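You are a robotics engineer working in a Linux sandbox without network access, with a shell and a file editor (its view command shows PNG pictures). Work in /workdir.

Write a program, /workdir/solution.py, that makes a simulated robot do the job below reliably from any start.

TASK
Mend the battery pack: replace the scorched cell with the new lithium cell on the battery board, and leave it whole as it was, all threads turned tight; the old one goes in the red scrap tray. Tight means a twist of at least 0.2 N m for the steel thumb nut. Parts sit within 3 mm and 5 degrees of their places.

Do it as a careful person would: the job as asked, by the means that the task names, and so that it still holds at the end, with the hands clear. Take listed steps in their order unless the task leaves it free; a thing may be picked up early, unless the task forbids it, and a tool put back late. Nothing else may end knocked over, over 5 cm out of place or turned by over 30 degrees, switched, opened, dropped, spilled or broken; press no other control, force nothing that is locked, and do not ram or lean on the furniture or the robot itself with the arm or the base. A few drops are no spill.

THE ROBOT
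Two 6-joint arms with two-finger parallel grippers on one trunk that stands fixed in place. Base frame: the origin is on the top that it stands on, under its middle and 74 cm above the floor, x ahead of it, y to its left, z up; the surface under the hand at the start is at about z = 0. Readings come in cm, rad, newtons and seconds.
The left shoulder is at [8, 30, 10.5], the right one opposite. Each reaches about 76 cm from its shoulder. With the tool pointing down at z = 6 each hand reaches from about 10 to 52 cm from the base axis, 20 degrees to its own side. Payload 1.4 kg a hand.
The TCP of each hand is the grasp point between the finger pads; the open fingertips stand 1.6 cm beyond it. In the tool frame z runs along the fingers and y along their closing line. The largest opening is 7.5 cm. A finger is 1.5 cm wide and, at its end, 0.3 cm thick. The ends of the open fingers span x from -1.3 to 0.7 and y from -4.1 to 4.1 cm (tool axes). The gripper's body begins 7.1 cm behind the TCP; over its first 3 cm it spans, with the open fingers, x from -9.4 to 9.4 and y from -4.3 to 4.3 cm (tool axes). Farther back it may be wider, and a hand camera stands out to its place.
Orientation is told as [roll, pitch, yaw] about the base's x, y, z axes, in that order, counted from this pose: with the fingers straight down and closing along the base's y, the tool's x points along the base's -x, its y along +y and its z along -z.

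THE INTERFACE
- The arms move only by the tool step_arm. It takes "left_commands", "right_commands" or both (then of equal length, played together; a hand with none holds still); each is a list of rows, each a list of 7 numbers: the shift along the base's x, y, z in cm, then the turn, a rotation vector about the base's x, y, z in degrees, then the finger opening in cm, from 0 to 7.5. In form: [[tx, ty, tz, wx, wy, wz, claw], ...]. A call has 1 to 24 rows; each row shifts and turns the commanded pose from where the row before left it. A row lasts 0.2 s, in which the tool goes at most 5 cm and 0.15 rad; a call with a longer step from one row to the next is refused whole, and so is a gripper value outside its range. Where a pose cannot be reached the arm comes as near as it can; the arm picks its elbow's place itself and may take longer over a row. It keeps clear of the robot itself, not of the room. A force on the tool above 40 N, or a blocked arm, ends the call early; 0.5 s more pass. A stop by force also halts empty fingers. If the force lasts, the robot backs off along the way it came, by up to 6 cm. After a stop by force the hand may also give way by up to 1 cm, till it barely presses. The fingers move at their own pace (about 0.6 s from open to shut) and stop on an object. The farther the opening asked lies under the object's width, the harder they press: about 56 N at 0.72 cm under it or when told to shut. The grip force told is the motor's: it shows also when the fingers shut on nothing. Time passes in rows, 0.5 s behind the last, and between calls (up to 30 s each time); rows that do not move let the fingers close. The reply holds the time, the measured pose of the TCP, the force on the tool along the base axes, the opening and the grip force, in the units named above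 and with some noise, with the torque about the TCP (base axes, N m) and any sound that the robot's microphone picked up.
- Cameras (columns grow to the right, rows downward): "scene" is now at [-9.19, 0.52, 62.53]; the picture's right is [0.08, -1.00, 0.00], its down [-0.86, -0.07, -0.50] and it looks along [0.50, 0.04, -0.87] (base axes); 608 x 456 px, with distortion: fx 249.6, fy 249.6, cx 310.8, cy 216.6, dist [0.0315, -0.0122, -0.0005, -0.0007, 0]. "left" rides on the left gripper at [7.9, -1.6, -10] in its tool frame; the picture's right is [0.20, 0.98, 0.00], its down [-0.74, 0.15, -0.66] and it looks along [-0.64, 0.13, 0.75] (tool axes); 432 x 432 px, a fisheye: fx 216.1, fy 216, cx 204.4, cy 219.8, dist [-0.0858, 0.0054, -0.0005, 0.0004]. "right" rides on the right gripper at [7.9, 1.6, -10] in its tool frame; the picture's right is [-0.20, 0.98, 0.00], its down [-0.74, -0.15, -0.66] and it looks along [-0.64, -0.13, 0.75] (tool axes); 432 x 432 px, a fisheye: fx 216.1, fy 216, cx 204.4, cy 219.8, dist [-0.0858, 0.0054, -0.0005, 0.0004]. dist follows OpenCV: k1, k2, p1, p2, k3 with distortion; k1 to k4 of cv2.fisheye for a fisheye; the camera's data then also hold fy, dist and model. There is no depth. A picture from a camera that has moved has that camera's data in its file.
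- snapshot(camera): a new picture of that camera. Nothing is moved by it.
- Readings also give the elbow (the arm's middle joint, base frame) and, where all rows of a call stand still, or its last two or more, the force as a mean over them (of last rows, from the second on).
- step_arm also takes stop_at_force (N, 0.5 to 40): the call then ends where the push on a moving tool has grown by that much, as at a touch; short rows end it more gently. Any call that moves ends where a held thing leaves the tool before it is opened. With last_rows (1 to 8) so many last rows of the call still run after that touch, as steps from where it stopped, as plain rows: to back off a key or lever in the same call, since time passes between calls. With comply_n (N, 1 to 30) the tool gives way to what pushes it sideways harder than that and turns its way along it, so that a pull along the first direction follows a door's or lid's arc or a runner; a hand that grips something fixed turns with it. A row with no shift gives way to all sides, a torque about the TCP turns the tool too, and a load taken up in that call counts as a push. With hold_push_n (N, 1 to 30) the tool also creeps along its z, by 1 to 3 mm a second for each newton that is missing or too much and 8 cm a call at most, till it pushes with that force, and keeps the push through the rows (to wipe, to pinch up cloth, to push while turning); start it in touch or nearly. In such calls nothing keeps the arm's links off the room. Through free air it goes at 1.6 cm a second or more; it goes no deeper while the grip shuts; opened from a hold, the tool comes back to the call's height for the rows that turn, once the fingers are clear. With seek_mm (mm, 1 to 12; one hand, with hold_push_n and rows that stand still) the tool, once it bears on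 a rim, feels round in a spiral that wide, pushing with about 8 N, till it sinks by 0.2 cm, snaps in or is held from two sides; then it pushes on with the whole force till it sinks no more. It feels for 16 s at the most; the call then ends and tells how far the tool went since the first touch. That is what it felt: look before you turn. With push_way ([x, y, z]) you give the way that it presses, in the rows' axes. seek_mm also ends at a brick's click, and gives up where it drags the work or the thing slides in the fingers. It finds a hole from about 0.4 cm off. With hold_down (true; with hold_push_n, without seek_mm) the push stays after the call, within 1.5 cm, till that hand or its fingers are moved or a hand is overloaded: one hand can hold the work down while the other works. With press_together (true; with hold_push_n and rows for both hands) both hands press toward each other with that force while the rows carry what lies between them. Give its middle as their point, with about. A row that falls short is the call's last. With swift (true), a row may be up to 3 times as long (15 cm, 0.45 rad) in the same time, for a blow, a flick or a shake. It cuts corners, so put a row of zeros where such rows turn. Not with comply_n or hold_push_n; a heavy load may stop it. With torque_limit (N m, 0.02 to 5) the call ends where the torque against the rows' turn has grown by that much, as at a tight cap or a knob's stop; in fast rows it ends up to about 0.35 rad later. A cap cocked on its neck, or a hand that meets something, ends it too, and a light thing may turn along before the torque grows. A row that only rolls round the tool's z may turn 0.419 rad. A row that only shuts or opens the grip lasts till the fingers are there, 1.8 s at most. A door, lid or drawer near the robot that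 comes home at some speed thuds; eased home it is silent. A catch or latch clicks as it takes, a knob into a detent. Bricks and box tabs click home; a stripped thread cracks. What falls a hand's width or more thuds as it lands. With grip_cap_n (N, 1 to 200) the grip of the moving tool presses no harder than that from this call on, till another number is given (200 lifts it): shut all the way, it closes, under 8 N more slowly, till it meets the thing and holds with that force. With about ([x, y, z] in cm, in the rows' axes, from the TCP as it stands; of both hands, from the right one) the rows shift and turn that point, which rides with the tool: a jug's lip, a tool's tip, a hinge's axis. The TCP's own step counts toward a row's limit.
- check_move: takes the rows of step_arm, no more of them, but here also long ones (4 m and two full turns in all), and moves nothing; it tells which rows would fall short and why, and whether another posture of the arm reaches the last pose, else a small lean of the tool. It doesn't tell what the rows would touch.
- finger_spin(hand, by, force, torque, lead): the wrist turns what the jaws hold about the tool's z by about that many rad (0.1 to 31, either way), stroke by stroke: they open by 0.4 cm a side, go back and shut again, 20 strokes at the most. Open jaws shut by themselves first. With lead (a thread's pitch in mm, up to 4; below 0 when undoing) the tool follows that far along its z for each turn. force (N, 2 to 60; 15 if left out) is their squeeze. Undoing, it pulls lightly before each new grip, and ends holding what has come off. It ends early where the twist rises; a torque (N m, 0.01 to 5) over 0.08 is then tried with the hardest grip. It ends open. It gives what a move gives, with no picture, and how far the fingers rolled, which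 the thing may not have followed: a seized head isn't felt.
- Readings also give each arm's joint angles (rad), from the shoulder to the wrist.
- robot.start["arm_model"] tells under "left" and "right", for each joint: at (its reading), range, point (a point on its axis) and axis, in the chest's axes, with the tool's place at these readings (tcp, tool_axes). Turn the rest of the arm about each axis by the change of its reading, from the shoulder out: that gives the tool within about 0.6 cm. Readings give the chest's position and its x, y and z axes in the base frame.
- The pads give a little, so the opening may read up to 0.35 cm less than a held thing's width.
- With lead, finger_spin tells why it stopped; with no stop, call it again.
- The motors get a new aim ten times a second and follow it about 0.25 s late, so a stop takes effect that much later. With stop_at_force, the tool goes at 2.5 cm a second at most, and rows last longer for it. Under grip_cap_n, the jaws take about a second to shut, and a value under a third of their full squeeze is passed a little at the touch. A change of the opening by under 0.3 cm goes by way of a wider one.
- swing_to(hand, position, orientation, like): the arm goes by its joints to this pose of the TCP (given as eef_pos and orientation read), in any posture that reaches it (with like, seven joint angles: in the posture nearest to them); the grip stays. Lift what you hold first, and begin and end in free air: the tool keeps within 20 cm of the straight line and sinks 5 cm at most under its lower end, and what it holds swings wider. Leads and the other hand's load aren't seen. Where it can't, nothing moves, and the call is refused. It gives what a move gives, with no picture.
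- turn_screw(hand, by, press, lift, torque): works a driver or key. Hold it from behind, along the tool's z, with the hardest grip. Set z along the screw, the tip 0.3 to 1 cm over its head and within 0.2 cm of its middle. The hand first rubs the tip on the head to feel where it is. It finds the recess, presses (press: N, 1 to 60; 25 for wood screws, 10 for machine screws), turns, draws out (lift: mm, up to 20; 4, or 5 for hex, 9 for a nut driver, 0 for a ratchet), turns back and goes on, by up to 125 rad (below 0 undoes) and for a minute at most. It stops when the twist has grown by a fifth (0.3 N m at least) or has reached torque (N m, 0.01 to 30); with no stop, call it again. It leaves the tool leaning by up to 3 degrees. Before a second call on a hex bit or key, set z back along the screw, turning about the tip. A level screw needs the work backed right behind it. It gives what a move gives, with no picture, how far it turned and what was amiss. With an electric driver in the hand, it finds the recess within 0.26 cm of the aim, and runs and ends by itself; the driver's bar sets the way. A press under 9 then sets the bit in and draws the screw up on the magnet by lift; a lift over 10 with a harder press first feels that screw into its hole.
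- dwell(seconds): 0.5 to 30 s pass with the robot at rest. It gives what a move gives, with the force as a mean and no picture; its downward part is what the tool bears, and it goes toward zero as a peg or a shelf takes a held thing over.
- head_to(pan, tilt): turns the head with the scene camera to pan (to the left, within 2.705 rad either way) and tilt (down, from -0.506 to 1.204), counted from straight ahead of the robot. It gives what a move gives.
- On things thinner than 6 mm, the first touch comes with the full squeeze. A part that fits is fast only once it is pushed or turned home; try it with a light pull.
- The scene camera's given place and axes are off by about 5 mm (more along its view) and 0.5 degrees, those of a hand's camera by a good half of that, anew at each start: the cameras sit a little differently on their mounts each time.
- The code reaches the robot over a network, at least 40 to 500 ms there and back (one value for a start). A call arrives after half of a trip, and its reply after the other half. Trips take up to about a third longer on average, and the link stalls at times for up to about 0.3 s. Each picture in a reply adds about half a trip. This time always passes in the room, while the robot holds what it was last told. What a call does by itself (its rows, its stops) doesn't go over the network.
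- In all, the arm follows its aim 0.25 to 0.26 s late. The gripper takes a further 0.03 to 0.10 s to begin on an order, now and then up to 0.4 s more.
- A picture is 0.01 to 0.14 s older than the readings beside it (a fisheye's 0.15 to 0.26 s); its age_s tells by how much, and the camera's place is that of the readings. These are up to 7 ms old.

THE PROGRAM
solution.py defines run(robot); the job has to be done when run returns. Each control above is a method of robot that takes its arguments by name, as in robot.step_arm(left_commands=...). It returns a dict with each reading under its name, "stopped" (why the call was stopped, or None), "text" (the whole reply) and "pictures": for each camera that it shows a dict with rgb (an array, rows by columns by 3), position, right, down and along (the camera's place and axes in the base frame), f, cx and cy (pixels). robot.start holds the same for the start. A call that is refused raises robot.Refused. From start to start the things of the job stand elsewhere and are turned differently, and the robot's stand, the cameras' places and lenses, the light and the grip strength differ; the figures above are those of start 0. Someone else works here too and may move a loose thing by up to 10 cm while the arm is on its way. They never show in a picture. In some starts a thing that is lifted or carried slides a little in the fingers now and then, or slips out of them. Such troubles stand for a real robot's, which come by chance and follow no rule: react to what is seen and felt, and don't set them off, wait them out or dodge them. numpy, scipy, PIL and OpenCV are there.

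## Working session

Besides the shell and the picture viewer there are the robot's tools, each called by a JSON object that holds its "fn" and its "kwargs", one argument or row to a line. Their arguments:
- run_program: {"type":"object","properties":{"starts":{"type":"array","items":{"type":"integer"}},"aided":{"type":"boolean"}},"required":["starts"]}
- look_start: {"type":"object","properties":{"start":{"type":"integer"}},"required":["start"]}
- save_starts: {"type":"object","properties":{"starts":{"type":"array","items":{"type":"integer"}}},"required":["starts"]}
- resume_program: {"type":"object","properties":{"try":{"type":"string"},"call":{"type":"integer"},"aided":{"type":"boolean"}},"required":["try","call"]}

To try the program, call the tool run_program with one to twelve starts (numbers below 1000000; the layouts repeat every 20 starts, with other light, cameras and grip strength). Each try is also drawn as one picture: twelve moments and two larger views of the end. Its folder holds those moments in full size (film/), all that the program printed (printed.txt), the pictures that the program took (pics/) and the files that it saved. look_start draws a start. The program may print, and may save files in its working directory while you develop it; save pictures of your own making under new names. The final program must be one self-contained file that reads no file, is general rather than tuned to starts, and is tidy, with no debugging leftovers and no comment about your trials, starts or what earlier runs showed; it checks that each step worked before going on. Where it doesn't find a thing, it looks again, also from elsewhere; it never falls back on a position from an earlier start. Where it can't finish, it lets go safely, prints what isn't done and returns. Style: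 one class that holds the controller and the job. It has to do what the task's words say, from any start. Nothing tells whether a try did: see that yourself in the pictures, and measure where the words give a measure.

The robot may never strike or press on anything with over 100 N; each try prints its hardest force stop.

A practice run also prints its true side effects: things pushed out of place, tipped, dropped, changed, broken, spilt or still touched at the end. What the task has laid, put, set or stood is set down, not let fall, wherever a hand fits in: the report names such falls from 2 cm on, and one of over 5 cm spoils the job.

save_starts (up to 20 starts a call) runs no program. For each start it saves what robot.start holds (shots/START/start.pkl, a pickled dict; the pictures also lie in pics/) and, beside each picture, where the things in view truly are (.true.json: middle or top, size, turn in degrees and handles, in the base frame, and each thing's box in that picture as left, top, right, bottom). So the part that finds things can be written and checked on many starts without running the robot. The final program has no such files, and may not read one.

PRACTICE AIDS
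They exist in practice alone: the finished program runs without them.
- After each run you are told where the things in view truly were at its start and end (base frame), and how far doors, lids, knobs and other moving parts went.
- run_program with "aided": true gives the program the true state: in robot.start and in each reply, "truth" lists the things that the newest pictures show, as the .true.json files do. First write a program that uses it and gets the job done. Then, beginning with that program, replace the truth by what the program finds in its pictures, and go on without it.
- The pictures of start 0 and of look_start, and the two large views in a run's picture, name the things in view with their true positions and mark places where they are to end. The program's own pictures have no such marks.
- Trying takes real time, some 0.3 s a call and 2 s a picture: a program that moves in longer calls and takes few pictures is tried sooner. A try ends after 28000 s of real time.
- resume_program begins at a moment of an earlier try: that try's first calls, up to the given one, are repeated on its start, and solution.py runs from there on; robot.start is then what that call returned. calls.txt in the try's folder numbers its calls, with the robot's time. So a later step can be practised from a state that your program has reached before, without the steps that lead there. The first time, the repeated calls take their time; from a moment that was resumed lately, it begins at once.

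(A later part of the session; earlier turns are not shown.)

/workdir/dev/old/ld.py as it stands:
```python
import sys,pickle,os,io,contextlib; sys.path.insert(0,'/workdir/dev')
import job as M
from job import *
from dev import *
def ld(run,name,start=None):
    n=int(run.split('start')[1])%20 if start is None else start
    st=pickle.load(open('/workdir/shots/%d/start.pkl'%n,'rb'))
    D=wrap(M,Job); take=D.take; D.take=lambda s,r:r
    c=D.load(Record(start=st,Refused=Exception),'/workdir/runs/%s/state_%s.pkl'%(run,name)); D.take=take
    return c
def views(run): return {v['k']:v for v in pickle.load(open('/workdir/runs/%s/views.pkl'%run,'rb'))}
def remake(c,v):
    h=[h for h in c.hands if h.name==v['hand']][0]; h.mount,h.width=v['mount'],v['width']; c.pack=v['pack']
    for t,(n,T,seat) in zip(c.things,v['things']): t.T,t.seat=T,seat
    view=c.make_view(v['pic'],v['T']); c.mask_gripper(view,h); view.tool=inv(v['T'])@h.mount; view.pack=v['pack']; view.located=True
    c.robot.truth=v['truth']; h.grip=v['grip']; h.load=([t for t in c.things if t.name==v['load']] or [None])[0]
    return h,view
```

```bash
cd /workdir; sed -n 1160,1520p dev/sol.py
```

```text
    def bulk(self, hand):
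        """Points on the gripper and its load, in the tool frame."""
        if hand.load is None:
            return hull(hand.claw)
        return np.vstack([hull(hand.width), apply(hand.grip, corners(hand.load.kind, 2.))])

    def raised(self, hand, T):
        """The tool's pose T, lifted till gripper and load clear everything."""
        return shift(z=max(0, CLEAR - apply(T, self.bulk(hand))[:, 2].min())) @ T

    def route(self, hand, goal):
        """Poses from over the hand's place to over the goal. A load stays low, so that it cannot fall far."""
        start = self.where(hand)
        if hand.load is None:
            return [self.raised(hand, start), self.raised(hand, goal)]
        poses = np.array([start] + [self.model(hand, q)[0] for q in self.path(hand, goal, 2.5, hand.q)])
        points, places = spread_over(poses, self.bulk(hand)), poses[:, :3, 3]
        tops = np.max([top * (beside < 2.5) for beside, top in self.columns(points, hand.load)], 0)
        rises = (tops.clip(MAT_TOP + 1.2) + 1.8 - points[..., 2]).max(1)
        rises[[0, -1]] = rises[[0, -1]].clip(0)
        heights = (places[:, 2] + rises - 1.5 * norm(places[:, None, :2] - places[:, :2], axis=2)).max(1)
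        return [pose(T, [*T[:2, 3], z]) for T, z in zip(poses, heights)]

    def travel(self, hand, goal, claw=None):
        """Goes to the goal at a height that clears everything, with the other hand out of the way."""
        self.make_way(hand)
        hand.away = True
        above, *onward = self.route(hand, goal)
        if above[2, 3] > self.where(hand)[2, 3] + .3:
            self.move(hand, above, pace=1.5, still=0)
        self.move(hand, *onward, goal, claw=claw)

    def rise(self, hand):
        self.move(hand, self.route(hand, self.where(hand))[0], pace=1.5)

    def make_way(self, hand):
        for other in self.hands:
            if other is not hand:
                self.go_home(other)

    def go_home(self, hand):
        if hand.away:
            home = self.raised(hand, self.model(hand, hand.zero)[0])
            self.move(hand, *self.route(hand, home))
            hand.away = False

    def by_distance(self, *points):
        return sorted(self.hands, key=lambda hand: max(norm(self.offset(hand, p)) for p in points))

    def feasible(self, hand, poses, width, *but, room=0.):
        """Those of these poses of the tool that are in reach and leave room around the gripper; the best first."""
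        points, options = hull(width), []
        tools = spread_over(np.reshape(poses, (-1, 4, 4)), points)
        for T, free, heights in zip(poses, self.room(tools, *but), tools[..., 2] - ground(tools)):
            clear = not room or (free.min() >= room and (hand.load is not None or heights.min() > -.3))
            if clear and np.minimum(free, heights)[points[:, 2] < -1].min() > .5:
                roll = yaw_of(T) - self.bearing(hand, T[:3, 3])
                options.append((.05 * np.exp(-2 * free).sum() - min(2.5, free.min()) - .4 * np.cos(roll), T))
        for _, T in sorted(options, key=lambda option: option[0]):
            if self.reaches(hand, T) and self.reaches(hand, shift(z=3) @ T):
                yield T

    def choose(self, hand, poses, width, *but, room=0.):
        """The best feasible one of these poses at which the arm keeps off the robot, or None."""
        for T in self.feasible(hand, poses, width, *but, room=room):
            self.make_way(hand)
            if self.passes(hand, T):
                return T
        return None

    def placings(self, kind, grip, T, yaws):
        """The poses of the tool that bring a thing with this grip to T; for a round thing one at each yaw."""
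        tool = T @ inv(grip)
        return [nudge([0, 0, 0, 0, 0, yaw - yaw_of(tool)], T[:3, 3]) @ tool for yaw in yaws] if kind.round else [tool]

    def grasp_at(self, kind, T, yaw, lean):
        """The tool's pose for gripping a thing at T."""
        if toppled(kind, T):
            tool = tool_pose(apply(T, [0, 0, kind.waist]), yaw, lean) @ shift(*-PAD)
        else:
            tool = tool_pose(T[:3, 3] + [0, 0, kind.half[2] - kind.depth], yaw, lean) @ shift(*-TIP)
        lowest = apply(tool, [TIP - [.8, 0, 0], TIP + [.8, 0, 0]])[:, 2].min() - T[2, 3] + height(kind, T)
        least = .5 if T[2, 3] > BAR_TOP else .15    # the fingertips must not catch the bar beneath a nut
        return shift(z=max(0, least - lowest) * kind.round) @ tool

    def yaws(self, thing):
        """The yaws of the tool at which a thing can be gripped."""
        if lies(thing.kind, thing.T):
            return np.arctan2(thing.T[1, 2], thing.T[0, 2]) + np.array([0, np.pi])
        if thing.kind.round and thing.seat is None:
            return ALL_YAWS
        return yaw_of(thing.T if thing.seat is None else self.pack) + ACROSS

    def askew(self, thing, tool):
        """By how much the tool is turned against the nearest yaw at which it grips a thing squarely."""
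        return min(wrapped(yaw_of(tool) - self.yaws(thing)), key=abs)

    def pick(self, hand, thing, grasp, claw):
        """Grips a thing from above and lifts it."""
        kind, askew, planned = thing.kind, self.askew(thing, grasp), thing.T
        over = shift(*(kind.depth + 1.3) * unit([0, 0, 1] - grasp[2, 1] * grasp[:3, 1]))
        self.travel(hand, self.raised(hand, over @ grasp), claw=claw)
        for near in (False, True):
            if near:
                self.move(hand, over @ grasp)
            view = self.look(hand)
            if thing.seat is not None and not (view.shows_pack and self.sits(view, thing)):
                seat, thing.seat = thing.seat, None
                view = self.look(hand)
                if not view.shows_pack:
                    thing.seat = seat
                    raise RuntimeError('the pack is not where it was')
            if thing.seat is None and not self.still_there(view, thing):
                thing.T = None
                raise RuntimeError(f'the {thing.name} is not where it was')
            if thing.T[:3, 2] @ planned[:3, 2] < 0:
                raise RuntimeError(f'the {thing.name} is the other way up')
            grasp = shift(*thing.T[:3, 3]) @ spin(askew - self.askew(thing, grasp)) @ shift(*-planned[:3, 3]) @ grasp
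            planned = thing.T
        self.move(hand, grasp, pace=.7, still=3)
        self.trim(hand, TIP, apply(grasp, TIP), .07, 4)
        if not (self.shut(hand, 2 * kind.half[0], 40) and self.lift(hand, thing)):
            self.rest(hand, claw)
            if thing.seat is None:
                thing.T = None
            raise RuntimeError(f'the {thing.name} could not be lifted')

    def shut(self, hand, width, force):
        """Shuts the fingers; returns whether they hold something of this width."""
        self.rest(hand, 0., 2, grip_cap_n=force)
        if hand.width > width + .15:
            self.play(hand, [hand.aim] * 3)
        return abs(hand.width - width) < .35

    def lift(self, hand, thing):
        """Notes how the thing lies in the fingers and raises it straight up."""
        view = self.look(hand, touching=True)
        if thing.seat is None:
            T = squared(thing.kind, thing.T, view.tool)
            fit = self.fit_thing([view], thing, T, [.3, .3, .1 * (thing.kind is BAR), 0, 0, .05], (6, 3, 2, 1.5))
            thing.T = fit.T if fit.share > .5 else T
        if thing.kind.round:
            thing.T = thing.T @ spin(yaw_of(inv(thing.T) @ view.tool))
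        start, seat, on_pack = self.where(hand), thing.seat, thing.seat is not None or thing.T[2, 3] > POST_TOP
        hand.load, thing.seat = thing, None
        hand.grip = hand.first_grip = inv(view.tool) @ thing.T
        self.move(hand, shift(z=2.) @ start, pace=.4, push=0)
        if on_pack and not (self.where(hand)[2, 3] > start[2, 3] + 1.2 and self.look(hand, True).shows_pack):
            self.move(hand, start, pace=.4, push=0)
            hand.load, thing.seat = None, seat
            return False
        if seat is not None and thing.kind is CELL:
            tool = shift(z=PASSING) @ self.pack @ seat @ inv(hand.grip)
            self.move(hand, tool, shift(*self.way_out(hand, tool, self.tray.T)) @ tool, pace=1.)
        self.rise(hand)
        self.check_hold(hand, self.look(hand))
        return True

    def way_out(self, hand, tool, toward):
        """The way out of the row for a cell that the tool holds over its slot: level if a side is free, else up."""
        near_side = toward is not None and apply(inv(self.pack), toward[:3, 3])[0] < -2
        for side in (-1, 1) if near_side else (1, -1):
            way = 6.5 * side * self.pack[:3, 0]
            tools = np.array([shift(*share * way) @ tool for share in (.5, .75, 1)])
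            if (self.room(spread_over(tools, self.bulk(hand)), hand.load).min() > .6
                    and self.choose(hand, tools[-1:], hand.width, hand.load) is not None):
                return way
        return np.array([0, 0, 9.])

    def rightings(self, kind, T):
        """Grasps of a toppled thing at T from which the wrist can turn it up by a right angle."""
        along = np.arctan2(T[1, 2], T[0, 2]) + np.array([0, np.pi])
        ways = zip(along, RIGHTING_LEANS) if lies(kind, T) else product(ALL_YAWS, RIGHTING_LEANS)
        return [self.grasp_at(kind, T, yaw, lean) for yaw, lean in ways]

    def handy(self, hand, thing, T, yaws=(0,)):
        """Whether the hand could go on with a thing at T, also turned by the yaws: a lying cell must be set up."""
        if thing.kind is not CELL or not lies(CELL, T):
            return True
        grasps = [self.rightings(CELL, nudge([0, 0, 0, 0, 0, yaw], T[:3, 3]) @ T) for yaw in yaws]
        return all(list(self.feasible(hand, some, 4.2, thing)) for some in grasps)

    def free_spot(self, hand, taker):
        """A pose of the hand's load on a free part of the mat, handy for the taker; upright if it can be."""
        thing, kind = hand.load, hand.load.kind
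        self.make_way(hand)
        places = lattice(*[np.arange(low + 3, high - 2, 1.5) for low, high in np.array(MAT).T[:2]], [0])
        stretch = np.max([abs(norm(self.offset(arm, places), axis=1) - 28) - 5 for arm in (hand, taker)], 0).clip(0)
        for margin, angle in product((1.5, .4), kind.tilts if kind.round else np.linspace(0, np.pi, 5)):
            options = []
            for way in {angle, -angle}:
                rest = tilted(way) if kind.round else spin(way) @ tilted(np.pi * (hand.grip[2, 2] > 0))
                rest = shift(z=MAT_TOP + height(kind, rest)) @ rest
                if (rest @ inv(hand.grip))[2, 2] > -.4:
                    continue
                turned = [spin(yaw) @ rest for yaw in (ALL_YAWS[::3] if lies(kind, rest) else [0])]
                points = places[:, None] + np.vstack([apply(T, corners(kind, 2.)) for T in turned])
                inside = ((points > np.add(MAT[0], 2)) & (points < np.add(MAT[1], -2)))[..., :2].all((1, 2))
                room = self.room(points, thing).min(1)
                cost = .4 * stretch + .1 * norm(places, axis=1) - np.minimum(room, 4.5)
                options += [(cost[i], shift(*places[i]) @ rest) for i in np.flatnonzero(inside & (room > margin))]
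            for _, T in sorted(options, key=lambda option: option[0]):
                tools = self.feasible(hand, self.placings(kind, hand.grip, T, ALL_YAWS), 5., thing, room=margin)
                for tool in tools:
                    handy = (self.handy(arm, thing, tool @ hand.grip, (-.2, .2)) for arm in self.hands)
                    if (margin < 1 or any(handy)) and self.passes(hand, tool):
                        return tool @ hand.grip
        raise RuntimeError(f'there is no free place for the {thing.name}')

    def set_down(self, hand, T):
        """Sets the load down at pose T, lets go and rises."""
        self.travel(hand, shift(z=2) @ T @ inv(hand.grip))
        self.check_hold(hand, self.look(hand))
        tool = T @ inv(hand.grip)
        tips = apply(tool, hull(hand.width))[:, 2].min() - T[2, 3] + height(hand.load.kind, T)
        self.move(hand, shift(z=-.35 - min(0, tips)) @ tool, pace=.5, still=3, push=0)
        self.let_go(hand, T)

    def let_go(self, hand, T):
        thing, hand.load = hand.load, None
        self.rest(hand, 2 * thing.kind.half[0] + 2)
        thing.T = T
        self.move(hand, shift(z=3.5) @ self.where(hand), pace=1.)

    def park(self, hand, taker=None):
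        thing = hand.load
        self.set_down(hand, self.free_spot(hand, taker or hand))
        if toppled(thing.kind, thing.T) or not self.still_there(self.look(hand), thing):
            self.seek(thing)

    def empty_hands(self):
        for hand in self.hands:
            if hand.load is not None:
                self.park(hand)

    def shove(self, thing, p, way):
        """Moves the shut fingertips level from p along the way; returns whether a hand could."""
        step, down = shift(*way), shift(z=-.35)
        for lean, hand in product((.2, -.1, .5, -.35), self.by_distance(p)):
            starts = [inv(down) @ tool_pose(p, yaw, lean) @ shift(*-TIP) for yaw in ALL_YAWS]
            starts = [T for T in starts if self.room(apply(step @ T, hull(0.)), thing).min() > .2]
            start = self.choose(hand, starts, 0., room=.15)
            if start is not None and self.reaches(hand, step @ start):
                self.travel(hand, shift(z=2) @ start, claw=.3)
                self.look(hand)
                self.move(hand, start, pace=.7)
                self.trim(hand, TIP, apply(start, TIP), .05, 3)
                self.move(hand, down @ start, step @ down @ start, pace=.4, push=0)
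                self.move(hand, shift(z=2) @ self.where(hand), pace=.5)
                return True
        return False

    def tip_over(self, thing):
        """Pushes a nut or bar that stands on its edge over; right way up, if there is room."""
        top, axis = thing.T[:3, 3] + [0, 0, .55], unit(thing.T[:3, 2] * [1, 1, 0])
        if not any(self.shove(thing, top - 2.4 * way, 3 * way) for way in (-axis, axis)):
            return self.push_out(thing)
        self.seek(thing)

    def push_out(self, thing):
        """Pushes a thing that cannot be gripped where it is into the open."""
        kind, T = thing.kind, thing.T
        middle, ways = T[:3, 3], arc(4.5, 0, ANY, 16, min(self.yaws(thing)) + np.pi / 16)[:, :3]
        points = apply(T, corners(kind, 2.) * .8) + [0, 0, .1]
        room = self.room(points + ways[:, None, None] * np.linspace(0, 1, 7)[:, None, None], thing)
        inside = np.minimum(middle + ways - MAT[0], MAT[1] - middle - ways)[:, :2].min(1)
        merit = room[:, -1].clip(0, 4).mean(1) + .5 * inside.clip(max=4) - 20 * (room < .05).mean((1, 2))
        for way in ways[np.argsort(-merit)[:9]]:
            p = middle - unit(way) * (.9 + min(kind.half / (abs(unit(way) @ T[:3, :3]) + 1e-9)))
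            p[2] = max(middle[2] - .1, self.floor(p[None], thing)[0])
            if p[2] < middle[2] + height(kind, T) - .25 and self.shove(thing, p, 1.25 * way):
                thing.T = shift(*.8 * way) @ T
                return self.seek(thing)
        raise RuntimeError(f'the {thing.name} is out of reach')

    def hand_over(self, giver):
        """Turns the held bar over by passing it to the other hand, which faces the first; returns that hand."""
        bar, taker, back = giver.load, self.hands[giver is self.hands[0]], shift(z=-7)
        self.travel(giver, tool_pose(apply(inv(self.board), MEETING), -giver.side * np.pi / 2, np.pi / 2))
        self.carry(giver)
        tips = apply(bar.T, [0, -4.5 * np.sign(bar.T[2, 1]), -.7 * np.sign(giver.grip[2, 2])])
        grasp = tool_pose(tips, -taker.side * np.pi / 2, np.pi / 2) @ shift(*-TIP)
        taker.away = True
        self.move(taker, *self.route(taker, grasp @ back), claw=6.5)
        self.move(taker, grasp, pace=1., still=3)
        if self.shut(taker, 2 * BAR.half[0], 40):
            giver.load, taker.load, taker.grip = None, bar, inv(self.where(taker)) @ bar.T
        empty = giver if giver.load is None else taker
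        self.rest(empty, 6.5, 3)
        self.move(empty, self.where(empty) @ back, pace=1.5)
        return taker if empty is giver else giver

    def grasps(self, thing, leans, skews=(0,)):
        """Groups of grasps of a thing, the better ones first."""
        groups = [[self.grasp_at(thing.kind, thing.T, yaw + askew, lean) for yaw in self.yaws(thing)]
                  for askew, lean in product(skews, leans)]
        return groups if thing.kind.round else [[one] for group in groups for one in group]

    def cramped_grasps(self, cell, grasps):
        """Groups of grasps of a lying cell, made from these: all along it, and with the tool leant aside."""
        p, axis, groups = cell.T[:3, 3], cell.T[:3, 2], []
        for sides in ((0,), (-.2, .2), (-.35, .35)):
            rolls = [nudge([*along * axis, *side * axis], p) for along, side in product((0, -1.6, -3.2, 1), sides)]
            tools, ups = map(np.array, zip(*[(roll @ grasp, roll[:3, 2]) for roll, grasp in product(rolls, grasps)]))
            tips = spread_over(tools, lattice([-1, .6], [-1.8, 1.8], [FINGER_TIP])).reshape(-1, 3)
            floor = self.floor(tips, cell)
            rises = ((floor + .15 - tips[:, 2]) * (floor < p[2] + .3)).reshape(-1, 4).max(1).clip(0)
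            groups.append([shift(*rise * up) @ tool for tool, up, rise in zip(tools, ups, rises) if rise < .5])
        return groups

    def plan(self, thing, T, yaws, takers):
        """A hand, a grasp and an opening with which one of the takers can bring a thing to T, or None."""
        claw = 2 * thing.kind.half[0] + WIDE
        if abs(tilt_of(T) - tilt_of(thing.T)) < .14:
            for hand, group in product(takers, self.grasps(thing, thing.kind.leans)):
                grasp = self.choose(hand, group, claw, thing, room=.1)
                ends = [] if grasp is None else self.placings(thing.kind, inv(grasp) @ thing.T, T, yaws)
                if self.choose(hand, ends, claw, thing) is not None:
                    return hand, grasp, claw
        return None

    def plan_any(self, thing, room):
        """A hand, a grasp and an opening for just lifting a thing, with this room for the fingertips, or None."""
        kind, lying = thing.kind, lies(thing.kind, thing.T)
        groups = self.grasps(thing, kind.leans + SPARE_LEANS, (0, -.4, .4) if lying else (0,))
        cramped = self.cramped_grasps(thing, sum(groups, [])) if lying and kind is CELL else []
        if toppled(kind, thing.T):
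            groups.insert(0, self.rightings(kind, thing.T))
        hands = sorted(self.by_distance(thing.T[:3, 3]), key=lambda hand: not self.handy(hand, thing, thing.T))
        for extra, some in ((WIDE, groups), (NARROW, groups), *[(NARROW, [group]) for group in cramped]):
            for hand, group in product(hands, some):
                grasp = self.choose(hand, group, 2 * kind.half[0] + extra, thing, room=room)
                if grasp is not None:
                    return hand, grasp, 2 * kind.half[0] + extra
        return None

    def fetch(self, thing, goal=lambda: None, yaws=ALL_YAWS, takers=None):
        """Picks a thing up with a hand that can bring it to the pose goal(), if need be by way of the mat.

        Returns that hand."""
        self.empty_hands()
        pushes = 0
        for _ in range(10):
            if thing.T is None:
                self.seek(thing)
            if thing.kind is not CELL and abs(thing.T[2, 2]) < .5:
                self.tip_over(thing)
                continue
            T = goal()
            hands = takers or self.by_distance(*[P[:3, 3] for P in (thing.T, T) if P is not None])
            direct = None if T is None else self.plan(thing, T, yaws, hands)
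            plan = direct or self.plan_any(thing, .1)
            if plan is None and (pushes > 1 or thing.kind is CELL):    # the fingertips may have to wedge in
                plan = self.plan_any(thing, 0.)
            if plan is None:
                pushes += 1
                self.push_out(thing)
                continue
            hand, grasp, claw = plan
            self.pick(hand, thing, grasp, claw)
```

```bash
cd /workdir; sed -n 1520,1880p dev/sol.py
```

```text
            self.pick(hand, thing, grasp, claw)
            if direct or T is None:
                return hand
            if thing.kind is BAR and thing.T[2, 2] < 0:
                hand = self.hand_over(hand)
            self.park(hand, (takers or self.by_distance(T[:3, 3]))[0])
        raise RuntimeError(f'the {thing.name} is out of reach')

    # ---------------------------------------------------------------- fitting things into the pack

    def line_up(self, hand, seat, yaw, fine=True):
        """Brings the load to a pose over the pack, going by what the hand's camera sees of both."""
        kind = hand.load.kind
        foot = [0, 0, -kind.half[2]]
        for _ in range(6):
            view = self.look(hand)
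            self.check_hold(hand, view)
            slid = gap(hand.grip, hand.first_grip)
            if norm(slid[:3]) > .45 * kind.depth or norm(slid[3:]) > kind.skew:
                raise RuntimeError(f'the {hand.load.name} has slid in the fingers')
            T = self.pack @ seat
            tool = self.placings(kind, hand.grip, T, [yaw])[0]
            off, tilt = apply(T, foot) - apply(hand.load.T, foot), norm(gap(tool, self.where(hand))[3:5])
            if not view.shows_pack:
                self.move(hand, shift(z=1.) @ self.where(hand), pace=.5)
            elif norm(off[:2]) < .5 and -.6 < off[2] < .25 and tilt < .035:
                if fine:
                    self.trim(hand, apply(hand.grip, foot), apply(T, foot), yaw=None if kind.round else yaw_of(tool))
                return
            else:
                if off[2] > -.8:
                    self.move(hand, shift(z=1.) @ tool, pace=.5)
                self.move(hand, tool, pace=.6, still=3)
        raise RuntimeError(f'the {hand.load.name} cannot be lined up with its place')

    def above_place(self, hand):
        """How far the load is above its place."""
        self.carry(hand)
        return hand.load.T[2, 3] - hand.load.place[2, 3]

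    def check_seat(self, hand, thing):
        """Looks whether a thing that was let go sits in its place."""
        thing.seat = thing.place
        for _ in range(3):
            if self.sits(self.look(hand), thing):
                return
            self.move(hand, shift(z=2.5) @ self.where(hand), pace=1.)
        thing.seat = thing.T = None
        raise RuntimeError(f'the {thing.name} does not sit in its place')

    def insert(self, thing, depth):
        """Fetches a thing and lowers it into its place, which it enters depth cm higher up."""
        hand = self.fetch(thing, lambda: self.pack @ thing.place, ACROSS)
        kind = thing.kind
        tool = self.choose(hand, self.placings(kind, hand.grip, self.pack @ thing.place, ACROSS), 4., thing)
        if tool is None:
            raise RuntimeError(f'the place of the {thing.name} is out of reach')
        if kind is CELL:
            low, over = shift(z=PASSING) @ tool, shift(z=PASSING) @ thing.place
            way = self.way_out(hand, low, thing.T)
            self.travel(hand, shift(*way) @ low)
            self.line_up(hand, shift(*.5 * way @ self.pack[:3, :3]) @ over, yaw_of(tool), fine=False)
            self.move(hand, self.placings(CELL, hand.grip, self.pack @ over, [yaw_of(tool)])[0], pace=.5)
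        else:
            self.travel(hand, self.raised(hand, tool))
        for x, y in AROUND:
            self.line_up(hand, shift(.12 * x, .12 * y, depth + .4) @ thing.place, yaw_of(tool))
            start = self.where(hand)
            self.move(hand, shift(z=-1.1) @ start, pace=.2, still=3, push=0)
            if self.above_place(hand) < depth - .3:
                self.move(hand, shift(z=-.3 - self.above_place(hand)) @ self.where(hand), pace=.25, push=0)
                self.press(hand, 6)
                if self.above_place(hand) < .25:
                    self.let_go(hand, self.pack @ thing.place)
                    return self.check_seat(hand, thing)
            self.move(hand, shift(z=1.) @ start, pace=.4, still=0)
        raise RuntimeError(f'the {thing.name} does not go into its place')

    # ---------------------------------------------------------------- the nuts

    def spin_pose(self, p, yaw, pivot=TIP):
        return tool_pose(p, yaw, SPIN_LEAN) @ shift(*-pivot)

    def tips_on(self, nut):
        return apply(self.pack @ nut.place, [0, 0, max(-.2, THREAD_PITCH * min(nut.turns, THREAD_TURNS) - .55)])

    def spin_range(self, hand, nut):
        """The yaws between which the wrist can turn the fingers about a nut."""
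        p, ends = self.tips_on(nut), []
        for way in (-1, 1):
            yaws = self.bearing(hand, p) + way * np.arange(STROKE / 2, .5, -.1)
            ends.append(next((yaw for yaw in yaws if self.reaches(hand, self.spin_pose(p, yaw + .05 * way))), yaws[-1]))
        return ends

    def yaw(self, hand, near):
        return near + wrapped(yaw_of(self.where(hand)) - near)

    def sweep(self, hand, p, start, end, pivot=TIP, drift=(0, 0, 0), pace=.145, **options):
        """Turns the fingers about the upright through p, with shoulder and elbow at rest."""
        path, q, z = [], hand.q, apply(self.where(hand), pivot)[2]
        n = int(np.ceil(abs(end - start) / pace + .5))
        for s in (np.arange(n) + .5) / (n - .5):
            goal = self.spin_pose([*p[:2], z] + s * np.array(drift), start + s * (end - start), pivot)
            q = self.solve(hand, goal, q, wrist=True)
            path.append(q)
        return self.follow(hand, path, **options)

    def surround(self, hand, nut, yaw):
        """Brings the open fingers to both sides of a nut on its stud."""
        for _ in range(5):
            if not self.look(hand).shows_pack:
                self.move(hand, shift(z=1.8) @ self.where(hand), pace=1.)
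                continue
            tips = self.tips_on(nut)
            goal, off = self.spin_pose(tips, yaw), tips - apply(self.where(hand), TIP)
            if norm(off[:2]) < .7 and abs(off[2]) < .6 and norm(gap(goal, self.where(hand))[3:5]) < .035:
                left = self.trim(hand, TIP, tips, .07, 4)
                if norm(left[:2]) < .3 and abs(left[2]) < .3:
                    return
            if off[2] > -1.:
                self.move(hand, shift(z=1.8) @ self.where(hand), pace=1.)
            if norm(off[:2]) > .4:
                self.move(hand, shift(z=1.8) @ goal)
            self.move(hand, goal, pace=.6, still=3)
        raise RuntimeError(f'the fingers do not settle around the {nut.name}')

    def grip_nut(self, hand, nut, yaw, force):
        """Lets go, winds the wrist back to yaw and grips the nut anew."""
        for _ in range(3):
            if hand.claw < NUT_CLAW:
                self.rest(hand, NUT_CLAW)
                self.sweep(hand, self.tips_on(nut), self.yaw(hand, self.bearing(hand, nut.T[:3, 3])), yaw, still=2)
            self.surround(hand, nut, yaw)
            if self.shut(hand, 2 * NUT.half[0], force):
                return
        if hand.width < 1:
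            nut.seat = nut.T = None
        raise RuntimeError(f'the {nut.name} cannot be gripped')

    def stroke(self, hand, nut, end, push=0, still=0, **options):
        """Turns the gripped nut, eases the pack back toward its place and counts the turns."""
        tool, p = self.where(hand), nut.T[:3, 3]
        pivot = apply(inv(tool), [*p[:2], apply(tool, TIP)[2]]) * [1, 0, 1]
        drift = np.clip(.7 * (apply(self.pack_place, nut.place[:3, 3]) - p), -.6, .6) * [1, 1, 0]
        drift *= nut.turns < THREAD_TURNS - .35
        start = self.yaw(hand, self.bearing(hand, p))
        done = self.sweep(hand, apply(tool, pivot), start, end, pivot, drift * abs(end - start) / STROKE,
                          still=still, push=push, **options)
        self.set_turns(nut, nut.turns + (self.yaw(hand, self.bearing(hand, p)) - start) / (2 * np.pi))
        return done

    def set_turns(self, nut, turns):
        nut.turns = turns
        nut.seat = shift(z=THREAD_PITCH * np.clip(turns, 0, THREAD_TURNS)) @ nut.place
        nut.T = self.pack @ nut.seat

    def unscrew(self, nut):
        """Turns a nut off its stud and lifts it. The fingers let go only while the thread still holds it."""
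        hand = self.by_distance(self.tips_on(nut))[0]
        low, high = self.spin_range(hand, nut)
        self.travel(hand, shift(z=2) @ self.spin_pose(self.tips_on(nut), low), claw=NUT_CLAW)
        last_grip = THREAD_TURNS - .25
        while nut.turns < THREAD_TURNS + 3:
            last = nut.turns > last_grip - .1
            self.grip_nut(hand, nut, low, 200 if nut.turns < .3 else 25)
            if not self.stroke(hand, nut, high if last else min(high, low + (last_grip - nut.turns) * 2 * np.pi)):
                raise RuntimeError(f'the {nut.name} does not turn')
            if last:
                self.rest(hand, rows=2)
                if self.lift(hand, nut):
                    return hand
        raise RuntimeError(f'the {nut.name} does not come off')

    def start_thread(self, hand, nut):
        """Sets the held nut on its stud and turns it till the thread holds it against a pull."""
        low, high = self.spin_range(hand, nut)
        over = shift(z=STUD_TOP - BAR_TOP + .35) @ nut.place
        self.travel(hand, self.raised(hand, self.placings(NUT, hand.grip, self.pack @ over, [high])[0]))
        for x, y in AROUND[:4]:
            self.line_up(hand, shift(.12 * x, .12 * y) @ over, high)
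            self.move(hand, shift(z=-.7) @ self.where(hand), pace=.2, push=0)
            self.press(hand, 4)
            self.set_turns(nut, THREAD_TURNS)
            self.stroke(hand, nut, low, push=4)
            self.rest(hand, rows=2)
            if self.press(hand, -6) < .6 or hand.force[2] < -5:
                self.rest(hand, rows=2)
                hand.load = None
                return
            nut.seat = None
            self.travel(hand, self.raised(hand, self.placings(NUT, hand.grip, self.pack @ over, [high])[0]))
        raise RuntimeError(f'the thread does not take the {nut.name}')

    def screw_on(self, nut):
        """Runs a nut down its stud and turns it tight."""
        hand = self.by_distance(self.tips_on(nut))[0]
        low, high = self.spin_range(hand, nut)
        if nut.seat is None:
            self.start_thread(self.fetch(nut, lambda: self.pack @ nut.place, [(low + high) / 2], [hand]), nut)
        else:
            self.travel(hand, shift(z=2) @ self.spin_pose(self.tips_on(nut), high), claw=NUT_CLAW)
        for _ in range(20):
            self.grip_nut(hand, nut, high, 25)
            near = nut.turns < 1
            runs = self.stroke(hand, nut, low, push=6 * near, pace=.08 if near else .145, torque_limit=.15)
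            snug = not runs or self.twist(hand) > .16
            self.rest(hand)
            if snug and nut.turns < 1 and self.tighten(hand, nut, (low + high) / 2 + .3):
                self.set_turns(nut, 0)
                return self.rise(hand)
        raise RuntimeError(f'the {nut.name} does not get tight')

    def twist(self, hand):
        return -hand.moment @ hand.command[:3, 2]

    def tighten(self, hand, nut, yaw):
        """Bears down on a nut and turns it in small steps; returns whether it came to the twist of a tight one."""
        self.grip_nut(hand, nut, yaw, 200)
        self.press(hand, HOLD_DOWN)
        for end in self.yaw(hand, yaw) - .05 * np.arange(1, 17):
            self.stroke(hand, nut, end, push=HOLD_DOWN, still=3)
            twist = self.twist(hand)
            if twist > TWIST:
                break
        self.stroke(hand, nut, end + .015, still=1)
        self.play(hand, [hand.aim], NUT_CLAW)
        return twist > TWIST

    # ---------------------------------------------------------------- the job

    def find_board(self):
        """Looks for the board with the scene camera, if need be with the head turned."""
        for head in (None, (0., 1.05), (.3, 1.), (-.3, 1.), (0., .85), (0., 1.2)):
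            if head:
                self.robot.head_to(pan=head[0], tilt=head[1])
            self.board = self.board_in(self.robot.snapshot(camera='scene')['pictures']['scene'])
            if self.board is not None:
                return
        raise RuntimeError('the board is not to be seen')

    def warm_up(self):
        """Finds the board and the loose things on it, and lets each hand learn where it is."""
        if self.board is None:
            self.find_board()
        view = self.scene_view()
        for thing in (self.tray, self.new):
            thing.T = self.spot(view, thing)
        for hand in self.hands:
            for x, y in ((-2, 14), (-4, 18), (0, 10)):
                p = np.array([x, y * hand.side, 16.])
                self.travel(hand, tool_pose(p, self.bearing(hand, p) / 2, .2), claw=7.5)
                if self.calibrate(hand):
                    break
            else:
                raise RuntimeError(f'the {hand.name} camera does not make out the board')
        self.pack_place = self.pack
        for thing in (self.new, self.tray):
            if thing.T is None:
                self.seek(thing)

    def in_tray(self):
        """The pose of the scorched cell in the middle of the tray, upright or on its side as it is now."""
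        rest = tilted(-np.sign(self.old.T[2, 0]) * np.pi / 2 * lies(CELL, self.old.T))
        return shift(*self.tray.T[:2, 3], TRAY_FLOOR + height(CELL, rest)) @ rest

    def scrapped(self):
        return (abs(apply(inv(self.tray.T), self.old.T[:3, 3])) < [3.5, 5, 2.6]).all()

    def scrap(self):
        """Sets the scorched cell down in the tray."""
        cell = self.old
        self.empty_hands()
        for thing in (self.tray, cell):
            if thing.T is None:
                self.seek(thing)
        if self.scrapped():
            return
        hand = self.fetch(cell, self.in_tray)
        for _ in range(4):
            planned = self.tray.T
            tool = self.choose(hand, self.placings(CELL, hand.grip, self.in_tray(), ALL_YAWS), 4., cell)
            if tool is None:
                raise RuntimeError('the tray is out of reach')
            self.travel(hand, shift(z=4.5) @ tool)
            view = self.look(hand)
            self.check_hold(hand, view)
            seen = self.spot(view, self.tray)
            if seen is not None:
                self.tray.T = seen
            elif not self.still_there(view, self.tray):
                self.seek(self.tray)
            if norm(gap(self.tray.T, planned)[:3]) < 1.:
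                self.set_down(hand, tool @ hand.grip)
                if not self.still_there(self.look(hand), cell):
                    self.seek(cell)
                if self.scrapped():
                    return
                raise RuntimeError('the scorched cell is not in the tray')
        raise RuntimeError('the tray does not stay in one place')

    def take_off(self, thing):
        """Takes a nut or the bar off the pack and lays it on the mat."""
        self.empty_hands()
        if thing.T is None:
            self.seek(thing)
        if thing.T[2, 3] > 5:
            self.park(self.unscrew(thing) if thing.kind is NUT and thing.seat is not None else self.fetch(thing))

    def back_off(self):
        """Opens the fingers that carry nothing and takes the hands away."""
        for hand in self.hands:
            if hand.load is None and hand.claw < 1:
                self.rest(hand)
                self.rest(hand, min(7.5, hand.width + 1.6))
            if hand.away:
                self.rise(hand)
        self.make_way(None)

    def attempt(self, step, *things):
        """Does a step, and begins it anew after a trouble. Returns the last trouble if it never worked."""
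        trouble = None
        for _ in range(8):
            try:
                if trouble and self.board is not None:
                    self.back_off()
                    self.find_pack()
                return step(*things)
            except (RuntimeError, ValueError, self.robot.Refused) as error:
                trouble = error
        return trouble

    def withdraw(self):
        """Sets down what the hands still hold and takes them away."""
        self.empty_hands()
        self.back_off()

    def mend(self):
        """Does the whole job, and prints what could not be done."""
        steps = [('find the things', self.warm_up), ('find the scorched cell', self.find_scorched),
                 *[(f'take off the {thing.name}', self.take_off, thing) for thing in (*self.nuts, self.bar)],
                 ('put the scorched cell in the tray', self.scrap),
                 ('put in the new cell', self.insert, self.new, SLOT_RIM - SLOT_FLOOR),
                 ('put back the contact bar', self.insert, self.bar, STUD_TOP - POST_TOP),
                 *[(f'screw on the {nut.name}', self.screw_on, nut) for nut in self.nuts]]
        while steps:
            what, *step = steps.pop(0)
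            trouble = self.attempt(*step)
            if trouble:
                print(f'Not done: {what} ({trouble}).')
                break
        for what, *_ in steps:
            print(f'Not done: {what}.')
        trouble = self.attempt(self.withdraw)
        if trouble:
            print(f'Not done: take the hands away ({trouble}).')


def run(robot):
    PackMender(robot).mend()
```

```bash
cd /workdir/dev; cat t85.py; cat t90.py | head -60; cat ld.py; cat dev.py | head -150
```

```text
from ld import *
LOG[0]=open(os.devnull,'w')
D=pickle.load(open('flip.pkl','rb')); C={}; res=[]
for o in D:
    c=C.setdefault(o['run'],None) or ld(o['run'],'find_scorched'); C[o['run']]=c
    h,view=remake(c,o['v'])
    for hh in c.hands: hh.load=None
    nut=c.nuts[o['which']]; nut.T=nut.seat=None; r=[]
    for rest in (np.eye(4),tilted(np.pi)):
        gs=c.guesses([view],nut,c.places(nut,o['p'],1.5),[rest]) or [(0,shift(*o['p'])@rest)]
        s,f=max([(s,c.match(view,nut,T)) for s,T in gs],key=lambda x:x[0]+x[1].merit)
        T=f.T; eye=inv(view.T)[:3,3]; P=faced(T,eye)
        tone=lambda pts:sample(view.rgb,project(view.pic,apply(view.T@P,pts))).mean()
        r+=[s,f.merit,f.share]
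    wall=tone(arc(HUB+.02,-.4,ANY,5,0,1.4)[:,:3]); top=tone(arc(.6,-.7,ANY,5,0,1.4)[:,:3]); ring=tone(arc(1.15,-.2,ANY,5,0,1.4)[:,:3])
    e=unit(eye-T[:3,3]); res.append([o['tilt'],*r,wall,top,ring,e[2],norm(eye-T[:3,3]),o['k'],int(o['run'][-2:])])
R=np.array(res,float); np.save('flip.npy',R)
for tilt in (0,180):
    A=R[R[:,0]==tilt]; print(tilt,len(A))
    for name,d in (('score+merit',A[:,4]+A[:,5]-A[:,1]-A[:,2]),('merit',A[:,5]-A[:,2]),('share',A[:,6]-A[:,3]),('wall',np.log(np.minimum(A[:,8],A[:,9])/A[:,7]))):
        print('  ',name,np.percentile(d,[0,2,10,25,50,75,90,98,100]))
import sys,pickle,glob,re,numpy as np
np.set_printoptions(suppress=True,precision=2,linewidth=200)
al=[]
for d in sorted(glob.glob('/workdir/runs/032_start*'))+sorted(glob.glob('/workdir/runs/029_start*'))+sorted(glob.glob('/workdir/runs/031_start*')):
    try: V={v['k']:v for v in pickle.load(open(d+'/views.pkl','rb'))}; mv=pickle.load(open(d+'/moves.pkl','rb'))
    except Exception: continue
    out=[]
    for l in open(d+'/log.txt'):
        m=re.match(r' look (\d+) (\w).* off \[(.*?)\] \[(.*?)\].*# (\d+) t',l)
        if not m or 'LOST' in l: continue
        k=int(m[1]); off=np.array(m[3].split(),float); n=int(m[5])
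        if k<6: continue
        last=[x for x in mv if x['n']<n and x['hand'][0]==m[2]][-1]
        A=np.vstack([last['q0'],last['aims']]); st=abs(np.diff(A,axis=0))[:,:3].max(1)
        al.append((np.linalg.norm(off),V[k]['q'][2],st[-5:].max() if len(st)>3 else 0))
        if np.linalg.norm(off)>.7: out.append((k,round(al[-1][0],1),'q2 %.2f'%V[k]['q'][2],'w %.1f'%V[k]['width'],st[-6:].round(2).tolist()))
    for o in out: print(d.split('/')[-1],*o)
al=np.array(al); print(len(al),np.percentile(al[:,0],[50,90,99,99.9]))
for a,b in ((0,.5),(.5,.7),(.7,.9),(.9,1.2),(1.2,1.6),(1.6,3)):
    s=al[(al[:,1]>=a)&(al[:,1]<b)]; print('q2',a,b,len(s),np.percentile(s[:,0],[50,90,99]) if len(s) else '')
for a,b in ((0,.03),(.03,.06),(.06,.09),(.09,.12),(.12,.16),(.16,3)):
    s=al[(al[:,2]>=a)&(al[:,2]<b)]; print('step',a,b,len(s),np.percentile(s[:,0],[50,90,99]) if len(s) else '')
import sys,pickle,os; sys.path.insert(0,'/workdir/dev')
import sol as M
from sol import *
from dev import *
def ld(run,name):
    n=int(run.split('start')[1])%20
    st=pickle.load(open('/workdir/shots/%d/start.pkl'%n,'rb'))
    c=wrap(M).load(Record(start=st,Refused=Exception),'/workdir/runs/%s/state_%s.pkl'%(run,name),False); c.pics=False
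    return c
def views(run): return {v['k']:v for v in pickle.load(open('/workdir/runs/%s/views.pkl'%run,'rb'))}
def remake(c,v):
    c.pack=v['pack']; c.robot.truth=v['truth']
    for t,(n,T,seat) in zip(c.things,v['things']): t.T,t.seat,t.name=T,seat,n
    view=c.make_view(v['pic'],v['T']); view.located=True
    if v['hand'] is None: return None,view
    h=[h for h in c.hands if h.name==v['hand']][0]; h.mount,h.width,h.q=v['mount'],v['width'],v['q']
    c.mask_gripper(view,h); view.tool=inv(v['T'])@h.mount
    h.grip=v['grip']; h.load=([t for t in c.things if t.name==v['load']] or [None])[0]
    return h,view
import sys,pickle,time,os,traceback,numpy as np,cv2
sys.path.insert(0,'/workdir/dev')
np.set_printoptions(suppress=True,linewidth=250,precision=2)
LOG=[sys.stdout]
def log(*a): print(*a,file=LOG[0],flush=True)
def draw(M,view,fits,scale=2):
    im=view.pic['rgb'][:,:,::-1]; im=(255*(im/255.)**.7).astype(np.uint8)
    im=cv2.resize(im,None,fx=scale,fy=scale,interpolation=cv2.INTER_CUBIC)
    P=lambda u:tuple(np.round((u+.5)*scale-.5).astype(int).tolist())
    for f in fits:
        rows,(hit,across,found,seen)=f.dbg; at=M.project(view.pic,rows[:,:3]); e=((at-hit)*across).sum(1)
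        for u in at[seen]: cv2.circle(im,P(u),1,(0,255,255),-1)
        for u,x in zip(hit[found],e[found]): cv2.circle(im,P(u),1,(0,255,0) if abs(x)<.8 else (0,0,255),-1)
    if view.pic['model']=='fisheye': im=im[::-1,::-1]
    return np.ascontiguousarray(im)
class Spy:
    def __init__(s,robot):
        s.r=robot; s.start=robot.start; s.Refused=robot.Refused; s.n=0; s.last=robot.start; s.truth=robot.start.get('truth'); s.t0=time.time(); s.tn=0; s.sab=None
    def __getattr__(s,name):
        def f(**k):
            if name=='step_arm' and s.sab is not None:
                key=[a for a in k if 'commands' in a][0]; rows=[list(r) for r in k[key]]; i=min(18,int(s.sab*(len(rows)-2))); s.sab=None
                while len(rows)<i+6: rows.append([0]*6+[0.])
                for r in rows[i:i+3]: r[6]=s.last[key[:-9]+'_gripper_width']+1.
                k[key]=rows; log('DROP at row',i,'of',len(rows))
            r=getattr(s.r,name)(**k); s.n+=1
            if r.get('truth'): s.truth=r['truth']; s.tn=s.n
            if 'clock' in r and 'left_eef_pos' in r: s.last=r
            known=('clock','left_','right_','chest','head pan','taken')
            extra=[l for l in r['text'].split('\n') if not l.startswith(known) and 'joints allow' not in l and not l.startswith(('hardest press','stops so far','stopped in'))]
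            opts={a:b for a,b in k.items() if 'commands' not in a}
            if name=='check_move':
                if 'every row' not in r['text']: log('   check_move',r['text'][:110])
            elif name not in('step_arm','snapshot','dwell') or (set(opts)-{'grip_cap_n','camera','seconds','torque_limit'}) or extra or r['stopped']:
                h=k.get('hand') or ('left' if 'left_commands' in k else 'right')
                log('   #%d %s %s | %s | %s | w %s g %s F %s M %s t %s'%(s.n,name,opts,r['stopped'],' / '.join(extra),r.get(h+'_gripper_width'),r.get(h+'_grip_force'),r.get(h+'_contact_force'),r.get(h+'_moment'),r.get('clock')))
            return r
        return f
def fmt(M,T):
    R=T[:3,:3]@M.TOOL_DOWN
    return '%s tilt %s yaw %.1f'%(T[:3,3],np.degrees(R[:2,2]).round(1),np.degrees(M.yaw_of(T)))
def lean_of(T): return np.arctan2(-T[2,0],-T[2,2])
def fmto(T):
    R=T[:3,:3]
    return '%s tilt %s%s yaw %.1f'%(T[:3,3],np.degrees(R[:2,2]).round(1),'' if R[2,2]>0 else ' FLIP',np.degrees(np.arctan2(R[1,0],R[0,0])))
def wrap(M):
    class D(M.PackMender):
        pics=True
        def __init__(s,robot):
            s.k=0; s.matches=[]; s.views=[]; s.fits=[]; s.moves=[]
            super().__init__(Spy(robot))
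            t=[t for t in robot.start.get('truth') or [] if t['name']=='battery board']
            s.H=np.r_[np.subtract(t[0]['centre'][:2],[3,0]),0] if t else None
        def truth_of(s,thing,T):
            key={'new cell':'lithium cell','cell':'cell','scorched cell':'scorched','scrap tray':'red scrap','contact bar':'contact bar'}.get(thing.name,'nut')
            ts=[t for t in s.robot.truth or [] if key in t['name']]
            if not ts or s.H is None: return ''
            t=min(ts,key=lambda t:M.norm(np.array(t['centre'])-s.H-T[:3,3]))
            return 'ERR %s true yaw %s tilt %s'%(T[:3,3]-(np.array(t['centre'])-s.H),(t['yaw']+180)%180-90,t['tilt'])
        def find_edges(s,view,outline,reach):
            r=super().find_edges(view,outline,reach); s.edges=s.edges[-3:]+[(view,outline,r)]; return r
        def align(s,views,*a,**k):
            s.edges=[]; f=super().align(views,*a,**k); E=[x for x in s.edges[-len(views):] if x[0] is views[0]]
            f.dbg=(np.vstack([x[1] for x in E]),[np.concatenate(z) for z in zip(*[x[2] for x in E])]); s.fits.append(f); return f
        def pic(s,name,view,fits):
            s.k+=1
            if s.pics: cv2.imwrite('d%03d_%s.jpg'%(s.k,name),draw(M,view,fits),[cv2.IMWRITE_JPEG_QUALITY,88])
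        def look(s,hand,*a,**k):
            s.fits=[]; guess=s.where(hand); view=super().look(hand,*a,**k)
            fit=([f for f in s.fits if f.T is view.T] or [max(s.fits,key=lambda f:f.good)])[0]
            s.pic('look',view,[fit]); T=M.inv(fit.T)@hand.mount; g=M.gap(T,guess)
            log(' look',s.k,hand.name[0],fit.good,round(fit.share,2),'%d/%d'%fit.each[1],'LOST' if not view.located else '' if view.shows_pack else 'nopack','d',fit.doubt[:3].max().round(2),'off',g[:3],np.degrees(g[3:]).round(1),'pack',s.pack[:2,3],np.degrees(M.yaw_of(s.pack)).round(1),'TCP',fmt(M,T),'w',hand.width,'#',s.robot.n,'t',s.robot.last['clock'])
            s.views.append(dict(k=s.k,pic=view.pic,T=view.T,located=view.located,pack=s.pack,hand=hand.name,mount=hand.mount,width=hand.width,q=hand.q,truth=s.robot.truth,n=s.robot.n,grip=hand.grip,load=getattr(hand.load,'name',None),things=[(t.name,t.T,None if t.seat is None else t.seat.copy()) for t in s.things],H=s.H))
            return view
        def scene_view(s):
            view=super().scene_view(); s.pic('scene',view,s.fits[-1:])
            s.views.append(dict(k=s.k,pic=view.pic,T=view.T,pack=s.pack,hand=None,truth=s.robot.truth,n=s.robot.n,things=[(t.name,t.T,None if t.seat is None else t.seat.copy()) for t in s.things],H=s.H))
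            return view
        def calibrate(s,hand):
            r=super().calibrate(hand); f=s.fits[-1]; log('  fingers',r,f.good,round(f.share,2),f.x[:3]); return r
        def match(s,view,thing,T):
            f=super().match(view,thing,T); s.matches.append((view,f)); return f
        def find(s,views,thing,*a,**k):
            s.matches=[]; r=super().find(views,thing,*a,**k)
            for view in views: s.pic('find',view,sorted([f for v,f in s.matches if v is view],key=lambda f:f.merit)[-1:])
            log('   find',s.k,sys._getframe(1).f_code.co_name,thing.name,r is not None,[(int(f.good),round(float(f.merit),2)) for _,f in s.matches][:6],*([fmto(r),s.truth_of(thing,r)] if r is not None else [])); return r
        def check_hold(s,hand,view,*a,**k):
            s.fits=[]; old=hand.grip; super().check_hold(hand,view,*a,**k); r=hand.grip is old
            if not s.fits: return log('   hold end-on')
            fit=s.fits[0] if hand.grip is old else max(s.fits[1:],key=lambda f:f.share); s.pic('hold',view,[fit]); g=M.gap(hand.grip,old); T=view.tool@hand.grip
            log('   hold',s.k,hand.load.name,r,[(int(f.good),round(float(f.share),2)) for f in s.fits][:6],'d',g[:3],np.degrees(g[3:]).round(1),fmto(T),s.truth_of(hand.load,T)); return r
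        def play(s,hand,aims,claw=None,**o):
            q0=hand.q
            try: return super().play(hand,aims,claw,**o)
            finally: s.moves.append(dict(n=s.robot.n,hand=hand.name,q0=q0,aims=np.array(aims),q=hand.q,F=hand.force,M=hand.moment,sag=hand.sag,play=hand.play,caller=sys._getframe(1).f_code.co_name,J=s.chain(hand,hand.q)[1]))
        def trim(s,hand,point,goal,*a,**k):
            n=s.robot.n; off0=goal-M.apply(s.where(hand),point); r=super().trim(hand,point,goal,*a,**k); log('   trim',off0,'->',r,'in',s.robot.n-n); return r
        def press(s,hand,force):
            r=super().press(hand,force); log('   press',force,round(r,2),'F',hand.force,'#',s.robot.n); return r
        def above_place(s,hand):
            r=super().above_place(hand); T=hand.load.T; log('   above',round(r,2),'xy',(M.inv(s.pack@hand.load.place)@T)[:2,3],'F',hand.force,'#',s.robot.n); return r
        def stroke(s,hand,nut,end,*a,**k):
            r=super().stroke(hand,nut,end,*a,**k); log('   stroke',r,'turns %.2f'%nut.turns,'F',hand.force,'M',hand.moment,'w',hand.width,'#',s.robot.n); return r
        def attempt(s,step,*a):
            name=step.__name__+''.join('_'+t.name.replace(' ','') for t in a if hasattr(t,'name'))
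            def st(*a):
                log('STEP',name,'#',s.robot.n,'t',s.robot.last['clock'])
                try: return step(*a)
                except (RuntimeError,ValueError) as e:
                    if isinstance(e,ValueError): log(traceback.format_exc())
                    log('TROUBLE',name,repr(e),'#',s.robot.n,'t',s.robot.last['clock']); s.tn=getattr(s,'tn',0)+1; s.dump('t%d'%s.tn)
                    if s.tn>getattr(s,'most',6): raise KeyError('too many troubles')
                    raise
            s.step=name; r=super().attempt(st,*a); s.dump(name); r=r and RuntimeError(str(r)); s.save(True); return r
        def hand_over(s,giver):
            log('HANDOVER',giver.name,fmto(giver.load.T)); r=super().hand_over(giver); s.carry(r); log('HANDED',r.name,fmto(r.load.T),'F',[h.force for h in s.hands])
            for h in s.hands: s.robot.snapshot(camera=h.name)
            s.robot.snapshot(camera='scene'); log('   ',s.truth_of(r.load,r.load.T)); return r
        def tip_over(s,nut):
            log('TIP',fmto(nut.T),s.truth_of(nut,nut.T)); r=super().tip_over(nut); log('TIPPED',fmto(nut.T),s.truth_of(nut,nut.T)); return r
        def seek(s,thing):
            t=s.robot.last['clock']; r=super().seek(thing); log('SOUGHT',thing.name,fmto(thing.T),s.truth_of(thing,thing.T),'in',round(s.robot.last['clock']-t)); return r
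        def check_seat(s,hand,thing):
            try: return super().check_seat(hand,thing)
            finally: log('   seat',thing.name,round(s.fits[-1].share,2))
        def pick(s,hand,thing,grasp,claw):
            log('PICK',thing.name,hand.name,'lean %.2f side %.2f yaw %.0f claw %.1f'%(lean_of(grasp),grasp[2,1],np.degrees(M.yaw_of(grasp)),claw),fmto(thing.T)); return super().pick(hand,thing,grasp,claw)
        def push_out(s,t):
            log('DRAG',t.name,fmto(t.T),s.truth_of(t,t.T)); r=super().push_out(t); log('DRAGGED',fmto(t.T),s.truth_of(t,t.T)); return r
        def shove(s,t,p,way):
            r=super().shove(t,p,way); log('SHOVE',p,way,r); return r
        def shut(s,hand,*a):
            n=s.robot.n; r=super().shut(hand,*a)
            if not r or s.robot.n>n+1: log('   SHUT',r,s.robot.n-n,hand.width,hand.force)
            return r
        def way_out(s,*a):
            r=super().way_out(*a); log('WAY',r); return r
        def set_down(s,hand,T):
            log('SET',hand.load.name,fmto(T)); return super().set_down(hand,T)
        def travel(s,hand,goal,claw=None):
            todo=getattr(s,'drops',{})
            if hand.load is not None and s.step in todo:
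                f=todo.pop(s.step); s.make_way(hand); hand.away=True; route=s.route(hand,goal); thing=hand.load
                log('DROPPING',thing.name,'at',route[int(f*(len(route)-1))][:3,3]); s.robot.sab=f; s.move(hand,*route,goal)
                raise RuntimeError('drop failed')
            return super().travel(hand,goal,claw)
        def tighten(s,hand,nut,*a):
            t=nut.turns; r=super().tighten(hand,nut,*a); log('TIGHT',r,'turns %.2f %.2f'%(t,nut.turns)); return r
        def tr(s,*names):
            for t in s.robot.truth or []:
```

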